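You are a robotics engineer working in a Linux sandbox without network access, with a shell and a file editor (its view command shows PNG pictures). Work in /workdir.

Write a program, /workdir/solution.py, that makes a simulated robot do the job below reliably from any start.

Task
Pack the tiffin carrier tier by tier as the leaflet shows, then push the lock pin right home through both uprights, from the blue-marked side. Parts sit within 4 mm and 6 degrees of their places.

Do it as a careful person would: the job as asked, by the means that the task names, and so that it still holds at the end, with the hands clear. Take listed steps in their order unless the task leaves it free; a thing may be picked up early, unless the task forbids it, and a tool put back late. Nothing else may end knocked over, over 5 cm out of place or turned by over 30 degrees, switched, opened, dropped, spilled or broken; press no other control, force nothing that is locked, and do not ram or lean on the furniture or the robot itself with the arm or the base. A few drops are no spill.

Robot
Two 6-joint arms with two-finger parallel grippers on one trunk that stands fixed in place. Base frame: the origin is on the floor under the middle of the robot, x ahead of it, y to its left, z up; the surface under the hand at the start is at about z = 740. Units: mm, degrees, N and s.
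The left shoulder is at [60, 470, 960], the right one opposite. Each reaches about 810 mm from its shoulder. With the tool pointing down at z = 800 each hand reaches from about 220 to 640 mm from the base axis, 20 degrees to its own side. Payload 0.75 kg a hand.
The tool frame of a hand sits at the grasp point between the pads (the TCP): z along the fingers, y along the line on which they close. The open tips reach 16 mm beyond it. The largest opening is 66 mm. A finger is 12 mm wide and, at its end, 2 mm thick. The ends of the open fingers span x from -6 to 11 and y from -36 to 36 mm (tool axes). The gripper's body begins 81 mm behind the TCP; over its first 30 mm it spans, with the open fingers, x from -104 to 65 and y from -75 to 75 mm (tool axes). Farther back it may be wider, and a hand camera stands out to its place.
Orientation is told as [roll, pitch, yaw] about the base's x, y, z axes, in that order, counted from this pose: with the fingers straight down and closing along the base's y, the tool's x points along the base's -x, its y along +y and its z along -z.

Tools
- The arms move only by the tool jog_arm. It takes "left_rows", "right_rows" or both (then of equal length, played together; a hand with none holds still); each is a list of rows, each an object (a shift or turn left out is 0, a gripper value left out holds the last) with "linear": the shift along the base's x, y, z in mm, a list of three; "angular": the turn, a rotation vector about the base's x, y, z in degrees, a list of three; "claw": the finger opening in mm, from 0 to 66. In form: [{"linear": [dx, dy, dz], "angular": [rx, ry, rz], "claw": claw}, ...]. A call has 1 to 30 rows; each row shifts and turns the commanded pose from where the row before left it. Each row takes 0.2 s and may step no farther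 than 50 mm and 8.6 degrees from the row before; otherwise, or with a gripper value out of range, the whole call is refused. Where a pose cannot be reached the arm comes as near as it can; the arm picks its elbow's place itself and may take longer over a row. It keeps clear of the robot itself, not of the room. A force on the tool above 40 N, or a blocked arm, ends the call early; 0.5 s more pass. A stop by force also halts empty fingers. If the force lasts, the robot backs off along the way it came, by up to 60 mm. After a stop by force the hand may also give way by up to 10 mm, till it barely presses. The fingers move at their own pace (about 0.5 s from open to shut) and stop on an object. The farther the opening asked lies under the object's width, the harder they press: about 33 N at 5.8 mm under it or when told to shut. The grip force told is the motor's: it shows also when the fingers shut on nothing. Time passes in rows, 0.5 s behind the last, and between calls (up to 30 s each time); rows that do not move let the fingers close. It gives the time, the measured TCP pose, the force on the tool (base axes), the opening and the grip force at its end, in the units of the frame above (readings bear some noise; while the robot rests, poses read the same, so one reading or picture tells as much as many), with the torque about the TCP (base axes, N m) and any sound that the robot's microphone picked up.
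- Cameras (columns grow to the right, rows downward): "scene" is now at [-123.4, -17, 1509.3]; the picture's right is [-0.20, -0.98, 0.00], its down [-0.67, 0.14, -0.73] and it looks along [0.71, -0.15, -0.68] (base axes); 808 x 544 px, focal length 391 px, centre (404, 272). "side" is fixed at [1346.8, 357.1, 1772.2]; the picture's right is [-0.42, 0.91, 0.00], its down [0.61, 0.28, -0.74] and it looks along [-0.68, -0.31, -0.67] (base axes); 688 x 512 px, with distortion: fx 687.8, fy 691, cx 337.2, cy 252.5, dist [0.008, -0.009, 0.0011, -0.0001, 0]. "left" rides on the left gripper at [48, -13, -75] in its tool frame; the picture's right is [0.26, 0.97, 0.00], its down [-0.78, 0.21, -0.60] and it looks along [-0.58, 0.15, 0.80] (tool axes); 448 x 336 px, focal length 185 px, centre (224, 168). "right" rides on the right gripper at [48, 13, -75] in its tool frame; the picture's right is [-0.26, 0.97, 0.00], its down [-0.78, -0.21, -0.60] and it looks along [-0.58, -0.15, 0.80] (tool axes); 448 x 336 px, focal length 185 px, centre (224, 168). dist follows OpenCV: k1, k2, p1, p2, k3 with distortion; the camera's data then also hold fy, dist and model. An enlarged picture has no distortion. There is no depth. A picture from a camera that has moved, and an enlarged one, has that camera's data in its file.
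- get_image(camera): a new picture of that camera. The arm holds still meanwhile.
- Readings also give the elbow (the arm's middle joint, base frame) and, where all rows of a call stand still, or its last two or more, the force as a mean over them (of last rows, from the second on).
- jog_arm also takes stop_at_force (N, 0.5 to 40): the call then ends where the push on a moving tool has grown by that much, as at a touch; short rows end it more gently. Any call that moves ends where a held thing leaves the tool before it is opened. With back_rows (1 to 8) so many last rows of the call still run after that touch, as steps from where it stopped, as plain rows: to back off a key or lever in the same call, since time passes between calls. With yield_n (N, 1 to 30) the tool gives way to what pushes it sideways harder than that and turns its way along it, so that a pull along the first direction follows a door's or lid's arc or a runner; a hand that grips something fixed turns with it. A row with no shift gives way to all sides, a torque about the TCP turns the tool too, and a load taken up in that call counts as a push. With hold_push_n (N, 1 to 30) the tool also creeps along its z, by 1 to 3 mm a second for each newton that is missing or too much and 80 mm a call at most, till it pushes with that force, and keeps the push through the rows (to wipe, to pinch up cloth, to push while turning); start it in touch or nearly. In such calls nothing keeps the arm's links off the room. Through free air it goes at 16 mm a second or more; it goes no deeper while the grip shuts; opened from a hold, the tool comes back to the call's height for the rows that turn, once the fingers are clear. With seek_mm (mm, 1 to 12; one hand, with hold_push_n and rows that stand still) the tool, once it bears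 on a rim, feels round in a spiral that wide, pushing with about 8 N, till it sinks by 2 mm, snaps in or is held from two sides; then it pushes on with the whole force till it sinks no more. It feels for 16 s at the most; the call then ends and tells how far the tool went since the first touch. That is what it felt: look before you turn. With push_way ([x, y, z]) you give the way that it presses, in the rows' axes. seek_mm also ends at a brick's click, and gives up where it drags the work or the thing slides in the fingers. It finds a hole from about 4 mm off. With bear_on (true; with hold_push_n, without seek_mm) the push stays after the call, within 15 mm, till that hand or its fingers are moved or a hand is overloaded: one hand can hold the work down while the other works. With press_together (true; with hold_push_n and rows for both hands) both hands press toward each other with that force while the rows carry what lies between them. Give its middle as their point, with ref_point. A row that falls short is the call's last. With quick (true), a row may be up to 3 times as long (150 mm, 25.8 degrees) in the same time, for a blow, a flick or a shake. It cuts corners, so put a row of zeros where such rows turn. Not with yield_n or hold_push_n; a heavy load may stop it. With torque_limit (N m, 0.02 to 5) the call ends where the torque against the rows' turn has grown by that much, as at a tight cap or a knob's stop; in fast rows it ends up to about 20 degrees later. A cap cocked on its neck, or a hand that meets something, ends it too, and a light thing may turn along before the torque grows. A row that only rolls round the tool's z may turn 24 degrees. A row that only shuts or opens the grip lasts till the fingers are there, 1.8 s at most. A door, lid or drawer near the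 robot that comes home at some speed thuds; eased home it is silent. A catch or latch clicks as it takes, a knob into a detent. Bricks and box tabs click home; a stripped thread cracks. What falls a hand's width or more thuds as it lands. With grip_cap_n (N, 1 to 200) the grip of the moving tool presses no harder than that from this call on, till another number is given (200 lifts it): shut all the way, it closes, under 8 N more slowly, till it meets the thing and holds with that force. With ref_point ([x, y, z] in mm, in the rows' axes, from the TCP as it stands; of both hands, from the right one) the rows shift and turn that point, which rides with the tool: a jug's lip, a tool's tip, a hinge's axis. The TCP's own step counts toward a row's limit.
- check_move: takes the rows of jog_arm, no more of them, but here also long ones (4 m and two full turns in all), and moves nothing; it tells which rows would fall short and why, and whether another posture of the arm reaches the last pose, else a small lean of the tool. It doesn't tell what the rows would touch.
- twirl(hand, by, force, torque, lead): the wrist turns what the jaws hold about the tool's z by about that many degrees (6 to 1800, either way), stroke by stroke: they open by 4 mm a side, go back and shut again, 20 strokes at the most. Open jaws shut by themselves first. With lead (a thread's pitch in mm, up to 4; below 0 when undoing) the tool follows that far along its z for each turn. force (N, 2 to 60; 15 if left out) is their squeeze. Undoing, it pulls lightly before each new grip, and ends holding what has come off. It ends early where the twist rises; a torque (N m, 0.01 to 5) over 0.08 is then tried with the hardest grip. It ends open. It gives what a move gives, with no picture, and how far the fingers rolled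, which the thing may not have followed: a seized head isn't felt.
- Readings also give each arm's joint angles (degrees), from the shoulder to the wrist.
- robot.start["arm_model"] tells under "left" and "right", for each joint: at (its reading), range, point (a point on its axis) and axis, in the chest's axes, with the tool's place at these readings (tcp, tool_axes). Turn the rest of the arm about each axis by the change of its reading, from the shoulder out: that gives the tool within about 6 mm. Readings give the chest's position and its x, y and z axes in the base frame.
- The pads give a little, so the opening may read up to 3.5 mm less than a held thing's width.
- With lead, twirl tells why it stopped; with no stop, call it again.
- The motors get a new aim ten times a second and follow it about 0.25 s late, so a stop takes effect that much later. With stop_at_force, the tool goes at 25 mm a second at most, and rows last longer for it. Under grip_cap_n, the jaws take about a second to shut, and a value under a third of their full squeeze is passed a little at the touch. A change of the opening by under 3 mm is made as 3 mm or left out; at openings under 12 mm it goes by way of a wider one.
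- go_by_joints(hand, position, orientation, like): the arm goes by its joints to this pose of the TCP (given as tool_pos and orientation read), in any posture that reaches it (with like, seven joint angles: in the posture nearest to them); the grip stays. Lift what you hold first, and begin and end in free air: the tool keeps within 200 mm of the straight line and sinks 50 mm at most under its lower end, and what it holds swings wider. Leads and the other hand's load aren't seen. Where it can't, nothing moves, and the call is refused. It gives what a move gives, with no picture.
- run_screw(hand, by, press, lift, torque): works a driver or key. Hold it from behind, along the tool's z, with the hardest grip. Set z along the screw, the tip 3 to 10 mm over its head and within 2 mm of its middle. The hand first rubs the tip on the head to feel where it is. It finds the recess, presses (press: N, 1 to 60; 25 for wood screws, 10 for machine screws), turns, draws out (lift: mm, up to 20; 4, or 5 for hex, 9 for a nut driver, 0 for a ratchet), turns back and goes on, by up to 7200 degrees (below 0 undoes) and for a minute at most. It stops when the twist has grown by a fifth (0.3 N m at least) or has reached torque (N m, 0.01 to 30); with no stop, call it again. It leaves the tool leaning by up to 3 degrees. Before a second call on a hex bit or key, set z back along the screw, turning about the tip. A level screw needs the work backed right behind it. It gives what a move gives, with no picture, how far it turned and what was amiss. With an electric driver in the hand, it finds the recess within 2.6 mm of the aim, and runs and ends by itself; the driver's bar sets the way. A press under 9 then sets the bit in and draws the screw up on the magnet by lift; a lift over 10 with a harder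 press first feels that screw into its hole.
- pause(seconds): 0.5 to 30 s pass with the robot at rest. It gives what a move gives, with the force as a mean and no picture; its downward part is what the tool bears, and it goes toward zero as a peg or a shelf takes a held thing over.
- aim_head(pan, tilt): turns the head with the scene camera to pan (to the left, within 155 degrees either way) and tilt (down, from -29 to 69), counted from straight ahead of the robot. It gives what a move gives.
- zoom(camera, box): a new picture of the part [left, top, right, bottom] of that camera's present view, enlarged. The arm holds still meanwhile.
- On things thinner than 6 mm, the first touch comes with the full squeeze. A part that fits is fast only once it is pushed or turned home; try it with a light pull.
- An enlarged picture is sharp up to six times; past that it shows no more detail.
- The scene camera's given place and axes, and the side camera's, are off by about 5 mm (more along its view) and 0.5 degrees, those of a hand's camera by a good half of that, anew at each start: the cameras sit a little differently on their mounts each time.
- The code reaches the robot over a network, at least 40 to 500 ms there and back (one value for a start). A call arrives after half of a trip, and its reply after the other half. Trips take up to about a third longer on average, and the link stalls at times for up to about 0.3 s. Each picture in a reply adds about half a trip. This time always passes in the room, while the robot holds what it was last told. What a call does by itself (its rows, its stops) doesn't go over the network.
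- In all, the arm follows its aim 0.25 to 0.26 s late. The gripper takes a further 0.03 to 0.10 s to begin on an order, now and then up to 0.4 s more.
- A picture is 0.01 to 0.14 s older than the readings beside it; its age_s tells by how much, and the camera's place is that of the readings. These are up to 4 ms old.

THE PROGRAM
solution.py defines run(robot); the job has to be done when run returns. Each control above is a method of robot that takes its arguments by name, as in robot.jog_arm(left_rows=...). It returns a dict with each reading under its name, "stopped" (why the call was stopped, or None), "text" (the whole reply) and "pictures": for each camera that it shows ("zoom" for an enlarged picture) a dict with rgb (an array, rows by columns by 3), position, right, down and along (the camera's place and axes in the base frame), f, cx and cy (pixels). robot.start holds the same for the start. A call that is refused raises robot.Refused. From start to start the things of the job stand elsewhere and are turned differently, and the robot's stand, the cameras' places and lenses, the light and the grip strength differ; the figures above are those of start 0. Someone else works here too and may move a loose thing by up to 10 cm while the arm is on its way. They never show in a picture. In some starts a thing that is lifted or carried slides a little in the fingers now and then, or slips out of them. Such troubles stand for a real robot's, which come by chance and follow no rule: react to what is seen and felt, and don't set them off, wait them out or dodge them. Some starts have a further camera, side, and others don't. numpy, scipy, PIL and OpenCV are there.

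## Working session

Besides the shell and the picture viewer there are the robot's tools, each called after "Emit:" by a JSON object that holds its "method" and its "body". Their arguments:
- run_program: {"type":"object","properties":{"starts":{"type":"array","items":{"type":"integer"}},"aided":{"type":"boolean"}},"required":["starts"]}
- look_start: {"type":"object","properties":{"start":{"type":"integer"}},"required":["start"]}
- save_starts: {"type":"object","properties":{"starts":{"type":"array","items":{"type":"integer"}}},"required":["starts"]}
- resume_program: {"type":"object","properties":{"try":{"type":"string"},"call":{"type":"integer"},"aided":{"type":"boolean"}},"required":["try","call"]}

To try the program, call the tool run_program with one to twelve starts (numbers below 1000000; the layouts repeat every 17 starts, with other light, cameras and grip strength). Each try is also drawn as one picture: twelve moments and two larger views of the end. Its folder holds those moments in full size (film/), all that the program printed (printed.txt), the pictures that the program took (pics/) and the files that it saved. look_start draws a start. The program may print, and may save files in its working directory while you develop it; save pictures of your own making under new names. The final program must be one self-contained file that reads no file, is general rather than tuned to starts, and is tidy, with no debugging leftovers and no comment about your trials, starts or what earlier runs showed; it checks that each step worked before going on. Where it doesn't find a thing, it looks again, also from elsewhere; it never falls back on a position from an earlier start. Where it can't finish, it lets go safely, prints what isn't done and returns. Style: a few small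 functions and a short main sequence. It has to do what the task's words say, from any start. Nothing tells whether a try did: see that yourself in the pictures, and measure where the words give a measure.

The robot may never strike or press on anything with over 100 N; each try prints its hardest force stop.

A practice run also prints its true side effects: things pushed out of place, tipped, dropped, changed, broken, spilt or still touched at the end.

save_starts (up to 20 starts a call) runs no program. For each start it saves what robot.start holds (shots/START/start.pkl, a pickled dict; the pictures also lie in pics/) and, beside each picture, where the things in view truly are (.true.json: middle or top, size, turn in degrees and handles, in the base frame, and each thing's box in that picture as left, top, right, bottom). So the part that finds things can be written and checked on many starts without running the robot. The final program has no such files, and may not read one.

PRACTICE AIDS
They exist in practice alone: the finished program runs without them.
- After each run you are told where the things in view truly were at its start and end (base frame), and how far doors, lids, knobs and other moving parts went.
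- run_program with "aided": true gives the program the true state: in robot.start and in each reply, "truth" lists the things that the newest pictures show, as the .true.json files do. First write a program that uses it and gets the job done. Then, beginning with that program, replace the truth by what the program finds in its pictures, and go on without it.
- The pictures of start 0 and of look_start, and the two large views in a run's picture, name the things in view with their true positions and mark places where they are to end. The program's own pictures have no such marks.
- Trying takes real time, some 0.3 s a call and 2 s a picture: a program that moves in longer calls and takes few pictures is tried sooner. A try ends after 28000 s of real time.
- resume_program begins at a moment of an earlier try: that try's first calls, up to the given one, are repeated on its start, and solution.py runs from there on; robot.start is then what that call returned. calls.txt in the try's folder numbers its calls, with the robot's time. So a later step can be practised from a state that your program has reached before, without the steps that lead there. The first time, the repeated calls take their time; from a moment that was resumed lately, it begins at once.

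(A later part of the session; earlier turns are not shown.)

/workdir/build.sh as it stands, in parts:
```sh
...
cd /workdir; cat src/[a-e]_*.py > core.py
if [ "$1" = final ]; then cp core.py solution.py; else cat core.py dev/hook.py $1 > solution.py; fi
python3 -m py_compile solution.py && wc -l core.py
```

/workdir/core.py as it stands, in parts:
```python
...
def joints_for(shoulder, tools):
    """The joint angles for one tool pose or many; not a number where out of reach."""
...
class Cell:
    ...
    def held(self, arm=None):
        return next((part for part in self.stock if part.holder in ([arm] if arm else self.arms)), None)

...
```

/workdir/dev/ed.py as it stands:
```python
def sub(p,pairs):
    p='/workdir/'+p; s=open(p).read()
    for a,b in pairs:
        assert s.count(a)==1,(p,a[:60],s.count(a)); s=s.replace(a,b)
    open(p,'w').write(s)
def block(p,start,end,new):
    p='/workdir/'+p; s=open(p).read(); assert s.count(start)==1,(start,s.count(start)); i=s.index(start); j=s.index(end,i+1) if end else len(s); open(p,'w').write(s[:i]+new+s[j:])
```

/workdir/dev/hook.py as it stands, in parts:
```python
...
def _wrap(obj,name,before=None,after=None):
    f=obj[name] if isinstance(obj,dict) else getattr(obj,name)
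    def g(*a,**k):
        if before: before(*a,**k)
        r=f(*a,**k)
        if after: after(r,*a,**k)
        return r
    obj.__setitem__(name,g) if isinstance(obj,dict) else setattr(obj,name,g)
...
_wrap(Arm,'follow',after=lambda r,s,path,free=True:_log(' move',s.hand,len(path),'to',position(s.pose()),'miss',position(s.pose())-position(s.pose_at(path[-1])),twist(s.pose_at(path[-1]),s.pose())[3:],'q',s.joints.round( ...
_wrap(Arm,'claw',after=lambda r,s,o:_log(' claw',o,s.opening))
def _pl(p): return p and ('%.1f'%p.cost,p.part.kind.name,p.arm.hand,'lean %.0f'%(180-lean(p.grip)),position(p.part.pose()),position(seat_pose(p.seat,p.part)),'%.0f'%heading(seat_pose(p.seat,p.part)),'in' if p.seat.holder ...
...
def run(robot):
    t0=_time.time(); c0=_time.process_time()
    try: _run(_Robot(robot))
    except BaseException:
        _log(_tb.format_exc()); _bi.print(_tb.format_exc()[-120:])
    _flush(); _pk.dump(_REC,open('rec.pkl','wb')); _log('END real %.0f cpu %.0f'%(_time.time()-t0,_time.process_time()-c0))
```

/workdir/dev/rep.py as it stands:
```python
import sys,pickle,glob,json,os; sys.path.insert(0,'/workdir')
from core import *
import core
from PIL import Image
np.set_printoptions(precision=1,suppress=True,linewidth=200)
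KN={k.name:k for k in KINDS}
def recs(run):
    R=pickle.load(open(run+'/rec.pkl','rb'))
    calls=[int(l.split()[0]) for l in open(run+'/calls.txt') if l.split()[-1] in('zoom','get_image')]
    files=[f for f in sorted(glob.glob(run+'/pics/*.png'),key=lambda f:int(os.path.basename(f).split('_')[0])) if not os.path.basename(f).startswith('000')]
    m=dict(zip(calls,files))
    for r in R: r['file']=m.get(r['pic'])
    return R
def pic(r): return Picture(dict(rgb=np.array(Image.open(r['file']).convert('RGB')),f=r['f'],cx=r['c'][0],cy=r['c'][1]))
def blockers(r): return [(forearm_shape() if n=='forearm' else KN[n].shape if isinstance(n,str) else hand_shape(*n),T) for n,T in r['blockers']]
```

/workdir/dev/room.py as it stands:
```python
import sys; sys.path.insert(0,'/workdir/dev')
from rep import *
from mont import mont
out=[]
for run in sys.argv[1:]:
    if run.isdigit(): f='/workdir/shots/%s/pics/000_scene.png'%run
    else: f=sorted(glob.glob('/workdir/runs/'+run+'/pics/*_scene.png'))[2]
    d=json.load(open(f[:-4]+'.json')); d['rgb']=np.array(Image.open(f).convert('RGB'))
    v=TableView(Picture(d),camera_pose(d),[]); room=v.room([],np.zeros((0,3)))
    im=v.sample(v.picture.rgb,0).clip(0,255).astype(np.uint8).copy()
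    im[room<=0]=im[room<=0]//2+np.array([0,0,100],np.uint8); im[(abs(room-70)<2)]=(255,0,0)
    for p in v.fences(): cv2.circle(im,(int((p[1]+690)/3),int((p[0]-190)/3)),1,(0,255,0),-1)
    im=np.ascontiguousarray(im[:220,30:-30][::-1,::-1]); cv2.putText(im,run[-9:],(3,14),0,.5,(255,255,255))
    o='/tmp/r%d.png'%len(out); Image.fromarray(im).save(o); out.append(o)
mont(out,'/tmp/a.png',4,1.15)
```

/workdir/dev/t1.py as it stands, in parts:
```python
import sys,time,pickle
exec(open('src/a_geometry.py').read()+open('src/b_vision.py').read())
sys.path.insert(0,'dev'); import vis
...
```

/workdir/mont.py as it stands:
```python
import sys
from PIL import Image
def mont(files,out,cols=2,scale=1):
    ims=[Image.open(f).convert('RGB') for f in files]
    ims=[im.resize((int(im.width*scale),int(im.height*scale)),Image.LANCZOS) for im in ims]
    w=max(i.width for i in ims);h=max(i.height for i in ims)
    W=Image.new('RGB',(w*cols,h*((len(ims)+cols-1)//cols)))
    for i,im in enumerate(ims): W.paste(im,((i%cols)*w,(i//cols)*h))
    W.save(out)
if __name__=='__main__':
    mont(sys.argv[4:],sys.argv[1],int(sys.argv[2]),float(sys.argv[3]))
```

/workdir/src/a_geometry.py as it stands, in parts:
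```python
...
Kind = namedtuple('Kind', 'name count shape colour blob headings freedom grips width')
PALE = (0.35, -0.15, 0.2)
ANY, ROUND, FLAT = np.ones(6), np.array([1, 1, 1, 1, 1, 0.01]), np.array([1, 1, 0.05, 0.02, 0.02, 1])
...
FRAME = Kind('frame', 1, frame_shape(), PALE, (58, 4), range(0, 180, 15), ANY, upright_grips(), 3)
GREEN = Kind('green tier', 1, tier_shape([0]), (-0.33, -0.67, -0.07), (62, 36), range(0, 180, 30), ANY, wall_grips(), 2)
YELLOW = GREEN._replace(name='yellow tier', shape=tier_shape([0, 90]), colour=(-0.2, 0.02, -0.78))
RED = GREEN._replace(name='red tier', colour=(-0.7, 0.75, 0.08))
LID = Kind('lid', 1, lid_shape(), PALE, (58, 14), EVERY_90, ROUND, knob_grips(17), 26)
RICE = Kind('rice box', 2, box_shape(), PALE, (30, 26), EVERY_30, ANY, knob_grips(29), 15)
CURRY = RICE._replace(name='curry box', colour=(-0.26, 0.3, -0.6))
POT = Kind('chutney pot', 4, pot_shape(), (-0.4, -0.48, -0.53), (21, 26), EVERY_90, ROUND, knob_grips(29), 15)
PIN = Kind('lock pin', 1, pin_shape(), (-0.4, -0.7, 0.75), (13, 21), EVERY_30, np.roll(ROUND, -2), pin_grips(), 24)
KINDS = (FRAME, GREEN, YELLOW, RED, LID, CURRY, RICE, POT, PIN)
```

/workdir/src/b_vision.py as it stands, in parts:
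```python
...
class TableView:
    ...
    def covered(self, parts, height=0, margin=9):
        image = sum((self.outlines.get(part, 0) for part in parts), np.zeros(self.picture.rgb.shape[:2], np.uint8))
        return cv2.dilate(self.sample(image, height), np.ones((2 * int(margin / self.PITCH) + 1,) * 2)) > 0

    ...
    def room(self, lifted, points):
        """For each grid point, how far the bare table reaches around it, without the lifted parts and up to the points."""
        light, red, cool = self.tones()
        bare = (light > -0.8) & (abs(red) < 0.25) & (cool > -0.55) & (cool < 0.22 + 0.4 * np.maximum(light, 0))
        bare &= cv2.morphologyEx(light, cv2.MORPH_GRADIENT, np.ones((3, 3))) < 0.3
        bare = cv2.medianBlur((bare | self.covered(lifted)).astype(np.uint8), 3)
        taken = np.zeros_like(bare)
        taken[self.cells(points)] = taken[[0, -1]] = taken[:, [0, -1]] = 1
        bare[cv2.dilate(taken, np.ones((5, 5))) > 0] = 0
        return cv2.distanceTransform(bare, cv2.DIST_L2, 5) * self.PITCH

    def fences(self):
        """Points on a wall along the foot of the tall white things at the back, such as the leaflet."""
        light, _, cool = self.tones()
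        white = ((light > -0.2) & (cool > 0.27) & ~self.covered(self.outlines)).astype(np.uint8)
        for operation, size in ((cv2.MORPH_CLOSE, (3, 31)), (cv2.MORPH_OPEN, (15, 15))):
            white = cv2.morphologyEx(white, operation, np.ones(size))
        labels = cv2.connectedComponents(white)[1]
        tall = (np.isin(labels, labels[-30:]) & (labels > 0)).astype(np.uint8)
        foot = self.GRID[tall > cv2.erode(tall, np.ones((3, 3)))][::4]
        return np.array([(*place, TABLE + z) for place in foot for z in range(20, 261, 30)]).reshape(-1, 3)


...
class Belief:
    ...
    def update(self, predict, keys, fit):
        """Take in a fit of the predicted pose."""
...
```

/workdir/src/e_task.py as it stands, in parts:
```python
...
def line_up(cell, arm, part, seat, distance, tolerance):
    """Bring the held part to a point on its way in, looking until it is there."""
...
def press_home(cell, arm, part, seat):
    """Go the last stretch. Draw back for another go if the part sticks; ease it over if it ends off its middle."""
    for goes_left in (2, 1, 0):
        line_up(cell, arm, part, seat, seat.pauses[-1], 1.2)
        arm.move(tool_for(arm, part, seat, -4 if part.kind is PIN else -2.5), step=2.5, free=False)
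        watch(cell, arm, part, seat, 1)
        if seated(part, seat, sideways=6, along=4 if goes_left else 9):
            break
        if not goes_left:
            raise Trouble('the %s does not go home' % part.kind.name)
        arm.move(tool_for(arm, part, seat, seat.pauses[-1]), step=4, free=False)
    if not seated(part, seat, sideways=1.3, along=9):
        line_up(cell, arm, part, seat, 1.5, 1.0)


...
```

```bash
cd /workdir && python3 - <<'EOF'
import sys; sys.path.insert(0,'/workdir/dev')
from ed import *
sub('src/a_geometry.py',[('PALE = (0.35, -0.15, 0.2)','PALE = (0.3, -0.15, 0.3)'),('(-0.33, -0.67, -0.07)','(-0.38, -0.68, 0.04)'),('(-0.2, 0.02, -0.78)','(-0.25, 0.02, -0.65)'),('(-0.7, 0.75, 0.08)','(-0.75, 0.73, 0.18)'),
 ('(-0.26, 0.3, -0.6)','(-0.31, 0.29, -0.49)'),('(-0.4, -0.48, -0.53)','(-0.46, -0.48, -0.42)'),('(-0.4, -0.7, 0.75)','(-0.48, -0.66, 0.84)')])
sub('src/b_vision.py',[('bare = (light > -0.8) & (abs(red) < 0.25) & (cool > -0.55) & (cool < 0.22 + 0.4 * np.maximum(light, 0))','bare = (light > -0.85) & (abs(red) < 0.25) & (cool > -0.43) & (cool < 0.32 + 0.3 * np.maximum(light, 0))'),
('''        white = ((light > -0.2) & (cool > 0.27) & ~self.covered(self.outlines)).astype(np.uint8)
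''','''        white = np.uint8((light > -0.2) & (cool > 0.28) & (self.GRID[..., 0] > 640) & ~self.covered(self.outlines))
''')])
sub('dev/hook.py',[("_wrap(Arm,'claw'","""_SERVO=[]
_wrap(Arm,'follow',before=lambda s,path,free=True:_S.update(b=dict(j0=s.joints.copy(),way0=s.way.copy(),trim0=s.trim.copy())),after=lambda r,s,path,free=True:_SERVO.append(dict(_S['b'],n=_S['n'],hand=s.hand,path=np.array(path),free=free,j1=s.joints.copy(),way1=s.way.copy(),aim=joints_for(s.shoulder,s.aim),held=(_S['cell'].held(s) or None) and _S['cell'].held(s).kind.name,F=_S['F'])))
_wrap(Arm,'claw'"""),("_pk.dump(_REC,open('rec.pkl','wb'));","_pk.dump(_REC,open('rec.pkl','wb')); _pk.dump(_SERVO,open('servo.pkl','wb'));")])
sub('src/e_task.py',[('line_up(cell, arm, part, seat, 1.5, 1.0)','line_up(cell, arm, part, seat, 4, 1.0)')])
EOF
./build.sh; python3 dev/room.py 016_start0 016_start1 017_start2 017_start3 017_start4 017_start5 017_start6 017_start7 017_start8 017_start9 013_start21 013_start24
```

```text
1521 core.pyTraceback (most recent call last):
  File "/workdir/dev/room.py", line 7, in <module>
    else: f=sorted(glob.glob('/workdir/runs/'+run+'/pics/*_scene.png'))[2]
            ~~~~~~~~~~~~~~~~~~~~~~~~~~~~~~~~~~~~~~~~~~~~~~~~~~~~~~~~~~~^^^
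IndexError: list index out of range
```

```bash
cd /workdir && sed -i "s/_scene.png'))\[2\]/_scene.png'))[:3][-1]/" dev/room.py && python3 dev/room.py 016_start0 016_start1 017_start2 017_start3 017_start4 017_start5 017_start6 017_start7 017_start8 017_start9 013_start21 013_start24 && echo ok
```

```text
ok
```

View /tmp/a.png

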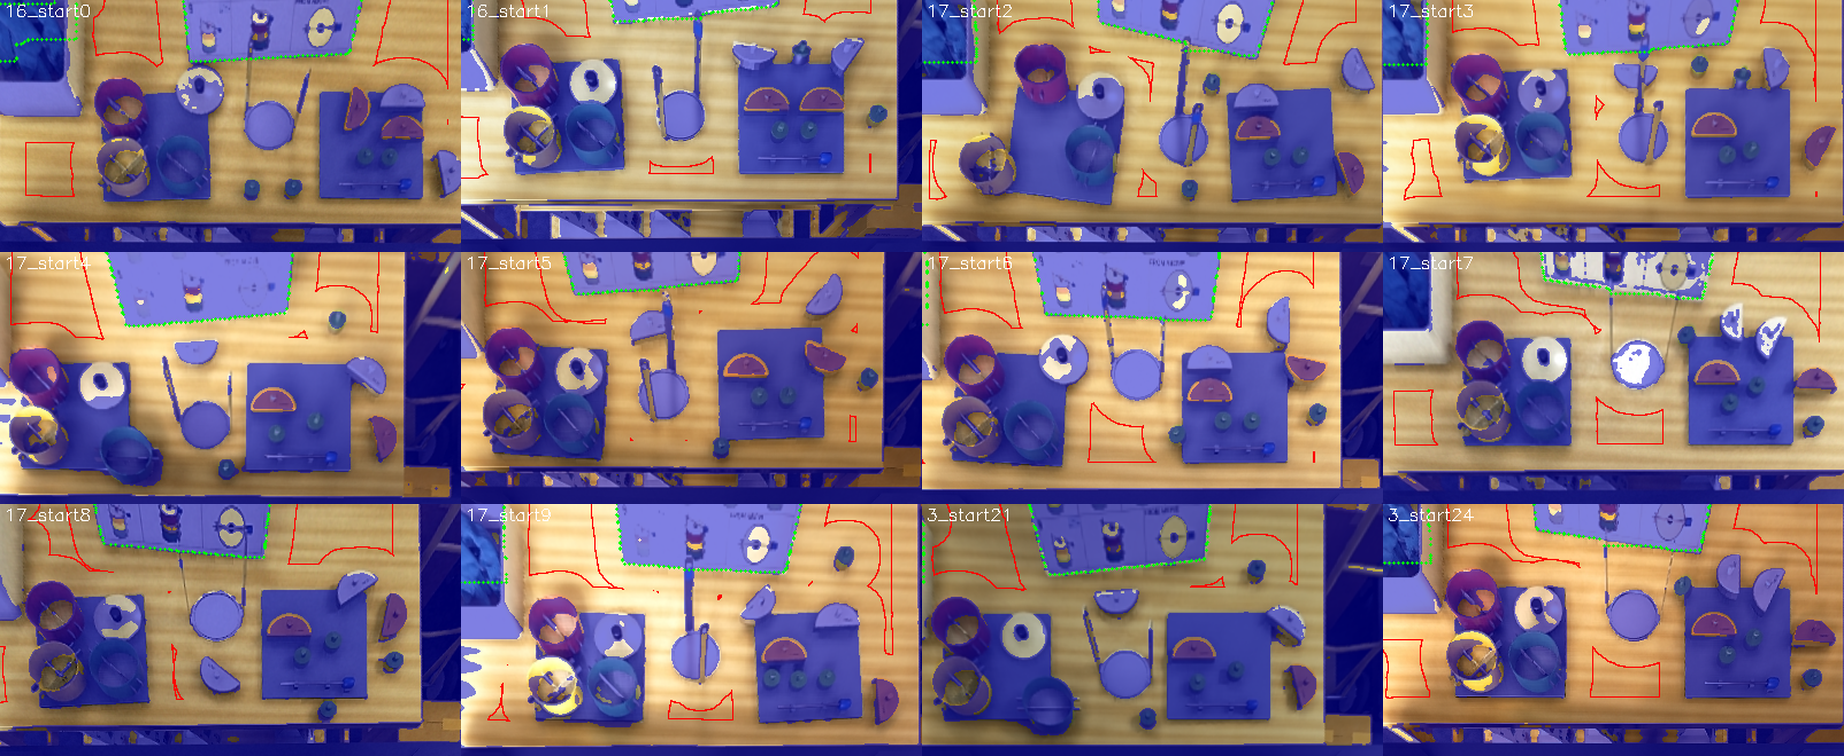

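Emit:
{"method": "run_program", "body": {"starts": [3,4,5,6,8,9,10,11], "aided": true}}

```text
start 3: the program ran to its end; ended at 1491 s after 934 calls; force stops 0; side effects: none; picture: runs/019_start3/film.png
truly, at the start (base frame, mm): tiffin frame middle [490.0, -77.0, 829.0], turned 11.0 degrees; green tier middle [452.0, 177.0, 773.0], turned 47.0 degrees; rice box middle [634.0, -54.0, 757.0], turned 85.0 degrees; rice box middle [655.0, -413.0, 762.0], turned -174.0 degrees; yellow tier middle [446.0, 323.0, 773.0], turned -43.0 degrees; chutney pot middle [631.0, -324.0, 762.0], turned -22.0 degrees; chutney pot middle [427.0, -284.0, 766.0], turned -90.0 degrees; chutney pot middle [440.0, -344.0, 766.0], turned -2.0 degrees; chutney pot middle [665.0, -219.0, 757.0], turned 62.0 degrees; red tier middle [592.0, 329.0, 773.0], turned 47.0 degrees; curry box middle [504.0, -251.0, 766.0], turned -90.0 degrees; curry box middle [464.0, -516.0, 757.0], turned -28.0 degrees; tiffin lid middle [598.0, 182.0, 762.0], turned -88.0 degrees; lock pin middle [363.0, -322.0, 761.0], turned 91.0 degrees; tier board middle [522.0, 253.0, 744.0], turned -88.0 degrees; pot board middle [475.0, -320.0, 750.0], turned -90.0 degrees
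truly, at the end (base frame, mm): tiffin frame middle [348.0, -51.0, 829.0], turned -90.0 degrees; green tier middle [348.0, -52.0, 768.0], turned -90.0 degrees; rice box middle [321.0, -52.0, 767.0], turned 90.0 degrees; rice box middle [379.0, -53.0, 767.0], turned -91.0 degrees; yellow tier middle [347.0, -52.0, 811.0], turned 90.0 degrees; chutney pot middle [371.0, -27.0, 810.0], turned -5.0 degrees; chutney pot middle [372.0, -76.0, 810.0], turned -179.0 degrees; chutney pot middle [323.0, -27.0, 810.0], turned 88.0 degrees; chutney pot middle [324.0, -77.0, 810.0], turned -132.0 degrees; red tier middle [348.0, -53.0, 854.0], turned 90.0 degrees; curry box middle [378.0, -53.0, 853.0], turned -90.0 degrees; curry box middle [319.0, -52.0, 853.0], turned 89.0 degrees; tiffin lid middle [347.0, -53.0, 886.0], turned -133.0 degrees; lock pin middle [348.0, -57.0, 903.0], turned -76.0 degrees
120 Looking again: the green tier cannot be lined up
229 Looking again: the rice box is not under the hand
304 Looking again: the rice box is not seen in the hand
408 Looking again: the left arm was stopped: stopped in row 6 (left hand): the held thing left the tool; the commanded pose is now the measured one
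467 Looking again: the yellow tier cannot be lined up
762 Looking again: the right arm was stopped: stopped in row 5 (right hand): the held thing left the tool; the commanded pose is now the measured one
934 The carrier is packed and locked.

start 4: the program ran to its end; ended at 1464 s after 330 calls; force stops 0; side effects: none; picture: runs/019_start4/film.png
truly, at the start (base frame, mm): tiffin frame middle [405.0, 74.0, 829.0], turned -103.0 degrees; green tier middle [304.0, 262.0, 772.0], turned -85.0 degrees; rice box middle [581.0, 95.0, 757.0], turned 94.0 degrees; rice box middle [531.0, -347.0, 761.0], turned -123.0 degrees; yellow tier middle [352.0, 483.0, 773.0], turned -45.0 degrees; chutney pot middle [283.0, 15.0, 757.0], turned -102.0 degrees; chutney pot middle [367.0, -111.0, 766.0], turned -137.0 degrees; chutney pot middle [399.0, -209.0, 766.0], turned 36.0 degrees; chutney pot middle [666.0, -265.0, 757.0], turned 12.0 degrees; red tier middle [498.0, 483.0, 773.0], turned 45.0 degrees; curry box middle [454.0, -101.0, 766.0], turned -90.0 degrees; curry box middle [370.0, -391.0, 757.0], turned -166.0 degrees; tiffin lid middle [498.0, 337.0, 762.0], turned -90.0 degrees; lock pin middle [313.0, -172.0, 761.0], turned 92.0 degrees; tier board middle [425.0, 410.0, 744.0], turned -90.0 degrees; pot board middle [425.0, -170.0, 750.0], turned -90.0 degrees
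truly, at the end (base frame, mm): tiffin frame middle [297.0, 36.0, 834.0], turned -105.0 degrees; green tier middle [304.0, 262.0, 772.0], turned -85.0 degrees; rice box middle [581.0, 95.0, 757.0], turned 94.0 degrees; rice box middle [531.0, -347.0, 761.0], turned -123.0 degrees; yellow tier middle [352.0, 483.0, 773.0], turned -45.0 degrees; chutney pot middle [483.0, 227.0, 757.0], turned -72.0 degrees; chutney pot middle [367.0, -111.0, 766.0], turned -137.0 degrees; chutney pot middle [399.0, -209.0, 766.0], turned 36.0 degrees; chutney pot middle [666.0, -265.0, 757.0], turned 12.0 degrees; red tier middle [498.0, 483.0, 773.0], turned 45.0 degrees; curry box middle [617.0, -151.0, 757.0], turned -75.0 degrees; curry box middle [370.0, -391.0, 757.0], turned -166.0 degrees; tiffin lid middle [498.0, 337.0, 762.0], turned -90.0 degrees; lock pin middle [313.0, -172.0, 761.0], turned 94.0 degrees
182 Looking again: the frame is not under the hand
218 Looking again: the frame is not under the hand
259 Looking again: there is no way to pack the green tier
330 Giving up: a frame is nowhere to be seen
330 Not packed: green tier, rice box, yellow tier, chutney pot, red tier, curry box, lid, lock pin

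start 5: the program ran to its end; ended at 748 s after 473 calls; force stops 0; side effects: none; picture: runs/019_start5/film.png
truly, at the start (base frame, mm): tiffin frame middle [457.0, 74.0, 829.0], turned -19.0 degrees; green tier middle [360.0, 295.0, 773.0], turned 42.0 degrees; rice box middle [623.0, 105.0, 757.0], turned -74.0 degrees; rice box middle [689.0, -343.0, 757.0], turned 141.0 degrees; yellow tier middle [368.0, 440.0, 773.0], turned -48.0 degrees; chutney pot middle [316.0, -75.0, 757.0], turned -37.0 degrees; chutney pot middle [435.0, -169.0, 766.0], turned -88.0 degrees; chutney pot middle [437.0, -241.0, 766.0], turned -88.0 degrees; chutney pot middle [490.0, -448.0, 757.0], turned 171.0 degrees; red tier middle [514.0, 432.0, 773.0], turned 42.0 degrees; curry box middle [512.0, -133.0, 766.0], turned -89.0 degrees; curry box middle [528.0, -328.0, 766.0], turned 66.0 degrees; tiffin lid middle [506.0, 286.0, 762.0], turned -93.0 degrees; lock pin middle [372.0, -208.0, 761.0], turned 94.0 degrees; pot board middle [484.0, -203.0, 750.0], turned -88.0 degrees; tier board middle [437.0, 363.0, 744.0], turned -93.0 degrees
truly, at the end (base frame, mm): tiffin frame middle [344.0, -4.0, 829.0], turned -120.0 degrees; green tier middle [345.0, -5.0, 768.0], turned -120.0 degrees; rice box middle [654.0, 77.0, 757.0], turned -76.0 degrees; rice box middle [320.0, 10.0, 767.0], turned 59.0 degrees; yellow tier middle [368.0, 440.0, 773.0], turned -48.0 degrees; chutney pot middle [306.0, -280.0, 757.0], turned -37.0 degrees; chutney pot middle [435.0, -169.0, 766.0], turned -88.0 degrees; chutney pot middle [437.0, -241.0, 766.0], turned -88.0 degrees; chutney pot middle [490.0, -448.0, 757.0], turned 171.0 degrees; red tier middle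 [514.0, 432.0, 773.0], turned 42.0 degrees; curry box middle [512.0, -133.0, 766.0], turned -89.0 degrees; curry box middle [528.0, -328.0, 766.0], turned 66.0 degrees; tiffin lid middle [506.0, 286.0, 762.0], turned -93.0 degrees; lock pin middle [372.0, -208.0, 761.0], turned 94.0 degrees
195 Looking again: the rice box is not under the hand
260 Looking again: the rice box is not seen in the hand
285 Looking again: the left arm was stopped: stopped in row 3 (left hand): the held thing left the tool; the commanded pose is now the measured one
312 Looking again: the rice box is not seen in the hand
336 Looking again: the rice box is not seen in the hand
362 Looking again: the rice box is not seen in the hand
386 Looking again: the rice box is not seen in the hand
410 Looking again: the rice box is not seen in the hand
434 Looking again: the rice box is not seen in the hand
458 Looking again: the rice box is not seen in the hand
458 Giving up: packing the rice box did not work out
467 While standing clear: the left arm cannot reach that far
473 Not packed: rice box, yellow tier, chutney pot, red tier, curry box, lid, lock pin

start 6: the program ran to its end; ended at 1273 s after 629 calls; force stops 0; side effects: tiffin pin is still touched; picture: runs/019_start6/film.png
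truly, at the start (base frame, mm): tiffin frame middle [512.0, 30.0, 829.0], turned 62.0 degrees; green tier middle [347.0, 286.0, 773.0], turned 42.0 degrees; rice box middle [534.0, -151.0, 766.0], turned -90.0 degrees; rice box middle [636.0, -326.0, 757.0], turned 0.0 degrees; yellow tier middle [355.0, 431.0, 773.0], turned -48.0 degrees; chutney pot middle [346.0, -71.0, 762.0], turned 166.0 degrees; chutney pot middle [377.0, -184.0, 766.0], turned -90.0 degrees; chutney pot middle [377.0, -256.0, 766.0], turned -90.0 degrees; chutney pot middle [403.0, -426.0, 757.0], turned 97.0 degrees; red tier middle [501.0, 423.0, 773.0], turned 42.0 degrees; curry box middle [454.0, -151.0, 766.0], turned -90.0 degrees; curry box middle [508.0, -393.0, 763.0], turned 84.0 degrees; tiffin lid middle [542.0, 215.0, 762.0], turned -107.0 degrees; lock pin middle [313.0, -222.0, 761.0], turned 93.0 degrees; pot board middle [425.0, -220.0, 750.0], turned -90.0 degrees; tier board middle [424.0, 354.0, 744.0], turned -93.0 degrees
truly, at the end (base frame, mm): tiffin frame middle [302.0, 16.0, 829.0], turned -89.0 degrees; green tier middle [303.0, 17.0, 768.0], turned -89.0 degrees; rice box middle [333.0, 18.0, 767.0], turned -89.0 degrees; rice box middle [274.0, 17.0, 767.0], turned 89.0 degrees; yellow tier middle [303.0, 16.0, 811.0], turned -89.0 degrees; chutney pot middle [281.0, -9.0, 810.0], turned 17.0 degrees; chutney pot middle [327.0, 40.0, 810.0], turned -76.0 degrees; chutney pot middle [279.0, 39.0, 810.0], turned 1.0 degrees; chutney pot middle [328.0, -7.0, 810.0], turned -7.0 degrees; red tier middle [303.0, 15.0, 854.0], turned -89.0 degrees; curry box middle [333.0, 15.0, 853.0], turned -89.0 degrees; curry box middle [275.0, 15.0, 853.0], turned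 91.0 degrees; tiffin lid middle [302.0, 14.0, 886.0], turned -135.0 degrees; lock pin middle [265.0, -650.0, 1060.0], turned 9.0 degrees
600 Looking again: the lock pin is not seen in the hand
605 Looking again: there is no way to pack the lock pin
614 Looking again: there is no way to pack the lock pin
617 Looking again: there is no way to pack the lock pin
620 Looking again: there is no way to pack the lock pin
623 Looking again: there is no way to pack the lock pin
626 Looking again: there is no way to pack the lock pin
629 Looking again: there is no way to pack the lock pin
629 Giving up: packing the lock pin did not work out
629 Not packed: lock pin

start 8: the program ran to its end; ended at 1004 s after 688 calls; force stops 0; side effects: none; picture: runs/019_start8/film.png
truly, at the start (base frame, mm): tiffin frame middle [552.0, 30.0, 829.0], turned 98.0 degrees; green tier middle [393.0, 276.0, 773.0], turned 47.0 degrees; rice box middle [379.0, 32.0, 757.0], turned 50.0 degrees; rice box middle [608.0, -312.0, 766.0], turned -56.0 degrees; yellow tier middle [387.0, 422.0, 773.0], turned -43.0 degrees; chutney pot middle [298.0, -250.0, 757.0], turned -2.0 degrees; chutney pot middle [427.0, -184.0, 766.0], turned -90.0 degrees; chutney pot middle [465.0, -261.0, 766.0], turned -62.0 degrees; chutney pot middle [421.0, -418.0, 757.0], turned 4.0 degrees; red tier middle [533.0, 428.0, 773.0], turned 47.0 degrees; curry box middle [504.0, -151.0, 766.0], turned -90.0 degrees; curry box middle [532.0, -424.0, 757.0], turned 167.0 degrees; tiffin lid middle [539.0, 282.0, 762.0], turned -88.0 degrees; lock pin middle [363.0, -222.0, 761.0], turned 91.0 degrees; tier board middle [463.0, 352.0, 744.0], turned -88.0 degrees; pot board middle [475.0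, -220.0, 750.0], turned -90.0 degrees
truly, at the end (base frame, mm): tiffin frame middle [350.0, -13.0, 829.0], turned -119.0 degrees; green tier middle [351.0, -13.0, 768.0], turned -119.0 degrees; rice box middle [327.0, 1.0, 767.0], turned 61.0 degrees; rice box middle [378.0, -27.0, 767.0], turned -119.0 degrees; yellow tier middle [351.0, -13.0, 811.0], turned -119.0 degrees; chutney pot middle [360.0, -46.0, 810.0], turned -90.0 degrees; chutney pot middle [342.0, 18.0, 810.0], turned -29.0 degrees; chutney pot middle [384.0, -4.0, 810.0], turned -46.0 degrees; chutney pot middle [318.0, -22.0, 810.0], turned -144.0 degrees; red tier middle [352.0, -13.0, 854.0], turned -119.0 degrees; curry box middle [327.0, 2.0, 853.0], turned 60.0 degrees; curry box middle [379.0, -27.0, 853.0], turned -119.0 degrees; tiffin lid middle [351.0, -14.0, 886.0], turned -132.0 degrees; lock pin middle [347.0, -18.0, 903.0], turned -134.0 degrees
688 The carrier is packed and locked.

start 9: the program ran to its end; ended at 967 s after 616 calls; force stops 0; side effects: none; picture: runs/019_start9/film.png
truly, at the start (base frame, mm): tiffin frame middle [453.0, -14.0, 829.0], turned 13.0 degrees; green tier middle [351.0, 189.0, 773.0], turned 43.0 degrees; rice box middle [563.0, -181.0, 766.0], turned 141.0 degrees; rice box middle [537.0, -369.0, 766.0], turned -87.0 degrees; yellow tier middle [355.0, 335.0, 773.0], turned -47.0 degrees; chutney pot middle [697.0, -396.0, 757.0], turned 24.0 degrees; chutney pot middle [375.0, -272.0, 766.0], turned -87.0 degrees; chutney pot middle [378.0, -344.0, 766.0], turned -87.0 degrees; chutney pot middle [378.0, -205.0, 766.0], turned 65.0 degrees; red tier middle [501.0, 331.0, 773.0], turned 43.0 degrees;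 curry box middle [450.0, -235.0, 766.0], turned -87.0 degrees; curry box middle [330.0, -503.0, 757.0], turned -175.0 degrees; tiffin lid middle [497.0, 184.0, 762.0], turned -92.0 degrees; lock pin middle [312.0, -313.0, 761.0], turned 95.0 degrees; pot board middle [424.0, -305.0, 750.0], turned -87.0 degrees; tier board middle [426.0, 260.0, 744.0], turned -92.0 degrees
truly, at the end (base frame, mm): tiffin frame middle [301.0, -69.0, 829.0], turned -90.0 degrees; green tier middle [301.0, -70.0, 768.0], turned -89.0 degrees; rice box middle [274.0, -73.0, 767.0], turned 91.0 degrees; rice box middle [331.0, -69.0, 767.0], turned -90.0 degrees; yellow tier middle [302.0, -70.0, 811.0], turned -89.0 degrees; chutney pot middle [278.0, -94.0, 810.0], turned -109.0 degrees; chutney pot middle [326.0, -44.0, 810.0], turned -56.0 degrees; chutney pot middle [327.0, -93.0, 810.0], turned -146.0 degrees; chutney pot middle [278.0, -47.0, 810.0], turned 141.0 degrees; red tier middle [302.0, -71.0, 854.0], turned -90.0 degrees; curry box middle [331.0, -70.0, 853.0], turned -90.0 degrees; curry box middle [272.0, -70.0, 853.0], turned 90.0 degrees; tiffin lid middle [302.0, -70.0, 886.0], turned -120.0 degrees; lock pin middle [302.0, -74.0, 903.0], turned -113.0 degrees
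26 Looking again: the frame is not under the hand
537 Looking again: the lock pin is not under the hand
616 The carrier is packed and locked.

start 10: the program ran to its end; ended at 702 s after 489 calls; force stops 0; side effects: tee basket was pushed out of place; picture: runs/019_start10/film.png
truly, at the start (base frame, mm): tiffin frame middle [560.0, -58.0, 829.0], turned 146.0 degrees; green tier middle [376.0, 165.0, 773.0], turned 169.0 degrees; rice box middle [370.0, -151.0, 757.0], turned 177.0 degrees; rice box middle [645.0, -438.0, 762.0], turned -51.0 degrees; yellow tier middle [349.0, 342.0, 773.0], turned 89.0 degrees; chutney pot middle [363.0, 8.0, 757.0], turned -20.0 degrees; chutney pot middle [417.0, -306.0, 766.0], turned 178.0 degrees; chutney pot middle [495.0, -369.0, 766.0], turned 1.0 degrees; chutney pot middle [344.0, -498.0, 757.0], turned 127.0 degrees; red tier middle [554.0, 330.0, 773.0], turned 40.0 degrees; curry box middle [504.0, -251.0, 766.0], turned -90.0 degrees; curry box middle [512.0, -494.0, 762.0], turned 96.0 degrees; tiffin lid middle [540.0, 185.0, 762.0], turned -95.0 degrees; lock pin middle [363.0, -322.0, 761.0], turned 91.0 degrees; pot board middle [475.0, -320.0, 750.0], turned -90.0 degrees; tier board middle [475.0, 265.0, 744.0], turned -95.0 degrees
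truly, at the end (base frame, mm): tiffin frame middle [356.0, -37.0, 829.0], turned -121.0 degrees; green tier middle [357.0, -39.0, 768.0], turned 59.0 degrees; rice box middle [462.0, 521.0, 759.0], turned 89.0 degrees; rice box middle [382.0, -54.0, 767.0], turned -120.0 degrees; yellow tier middle [349.0, 342.0, 773.0], turned 89.0 degrees; chutney pot middle [305.0, -300.0, 757.0], turned 24.0 degrees; chutney pot middle [417.0, -306.0, 766.0], turned 178.0 degrees; chutney pot middle [495.0, -369.0, 766.0], turned 1.0 degrees; chutney pot middle [344.0, -498.0, 757.0], turned 127.0 degrees; red tier middle [554.0, 330.0, 773.0], turned 40.0 degrees; curry box middle [504.0, -251.0, 766.0], turned -90.0 degrees; curry box middle [512.0, -494.0, 762.0], turned 96.0 degrees; tiffin lid middle [540.0, 185.0, 762.0], turned -95.0 degrees; lock pin middle [363.0, -322.0, 761.0], turned 91.0 degrees
300 Looking again: the left arm was stopped: stopped in row 7 (left hand): the held thing left the tool; the commanded pose is now the measured one
326 Looking again: the rice box is not seen in the hand
352 Looking again: the rice box is not seen in the hand
378 Looking again: the rice box is not seen in the hand
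395 Looking again: the rice box is not under the hand
412 Looking again: the rice box is not under the hand
429 Looking again: the rice box is not under the hand
446 Looking again: the rice box is not under the hand
471 Looking again: the rice box is not seen in the hand
488 Looking again: the rice box is not under the hand
488 Giving up: packing the rice box did not work out
489 Not packed: rice box, yellow tier, chutney pot, red tier, curry box, lid, lock pin

start 11: the program ran to its end; ended at 957 s after 729 calls; force stops 0; side effects: none; picture: runs/019_start11/film.png
truly, at the start (base frame, mm): tiffin frame middle [435.0, 51.0, 829.0], turned 164.0 degrees; green tier middle [351.0, 246.0, 773.0], turned 42.0 degrees; rice box middle [534.0, -201.0, 766.0], turned -90.0 degrees; rice box middle [534.0, -339.0, 766.0], turned -90.0 degrees; yellow tier middle [360.0, 392.0, 773.0], turned -48.0 degrees; chutney pot middle [578.0, -57.0, 757.0], turned -75.0 degrees; chutney pot middle [377.0, -234.0, 766.0], turned -90.0 degrees; chutney pot middle [377.0, -306.0, 766.0], turned -90.0 degrees; chutney pot middle [686.0, -359.0, 757.0], turned -97.0 degrees; red tier middle [506.0, 383.0, 773.0], turned 42.0 degrees; curry box middle [454.0, -201.0, 766.0], turned -90.0 degrees; curry box middle [372.0, -468.0, 757.0], turned 173.0 degrees; tiffin lid middle [497.0, 237.0, 762.0], turned -93.0 degrees; lock pin middle [313.0, -272.0, 761.0], turned 93.0 degrees; pot board middle [425.0, -270.0, 750.0], turned -90.0 degrees; tier board middle [429.0, 315.0, 744.0], turned -93.0 degrees
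truly, at the end (base frame, mm): tiffin frame middle [304.0, 27.0, 829.0], turned -106.0 degrees; green tier middle [304.0, 29.0, 768.0], turned -107.0 degrees; rice box middle [277.0, 38.0, 767.0], turned 72.0 degrees; rice box middle [333.0, 21.0, 767.0], turned -107.0 degrees; yellow tier middle [304.0, 29.0, 811.0], turned -106.0 degrees; chutney pot middle [273.0, 14.0, 810.0], turned -137.0 degrees; chutney pot middle [286.0, 61.0, 810.0], turned -16.0 degrees; chutney pot middle [333.0, 45.0, 810.0], turned -80.0 degrees; chutney pot middle [319.0, -1.0, 810.0], turned -174.0 degrees; red tier middle [304.0, 28.0, 854.0], turned -106.0 degrees; curry box middle [333.0, 20.0, 853.0], turned -106.0 degrees; curry box middle [275.0, 37.0, 853.0], turned 74.0 degrees; tiffin lid middle [303.0, 27.0, 886.0], turned -95.0 degrees; lock pin middle [302.0, 22.0, 903.0], turned -53.0 degrees
474 Looking again: the chutney pot cannot be lined up
729 The carrier is packed and locked.
```

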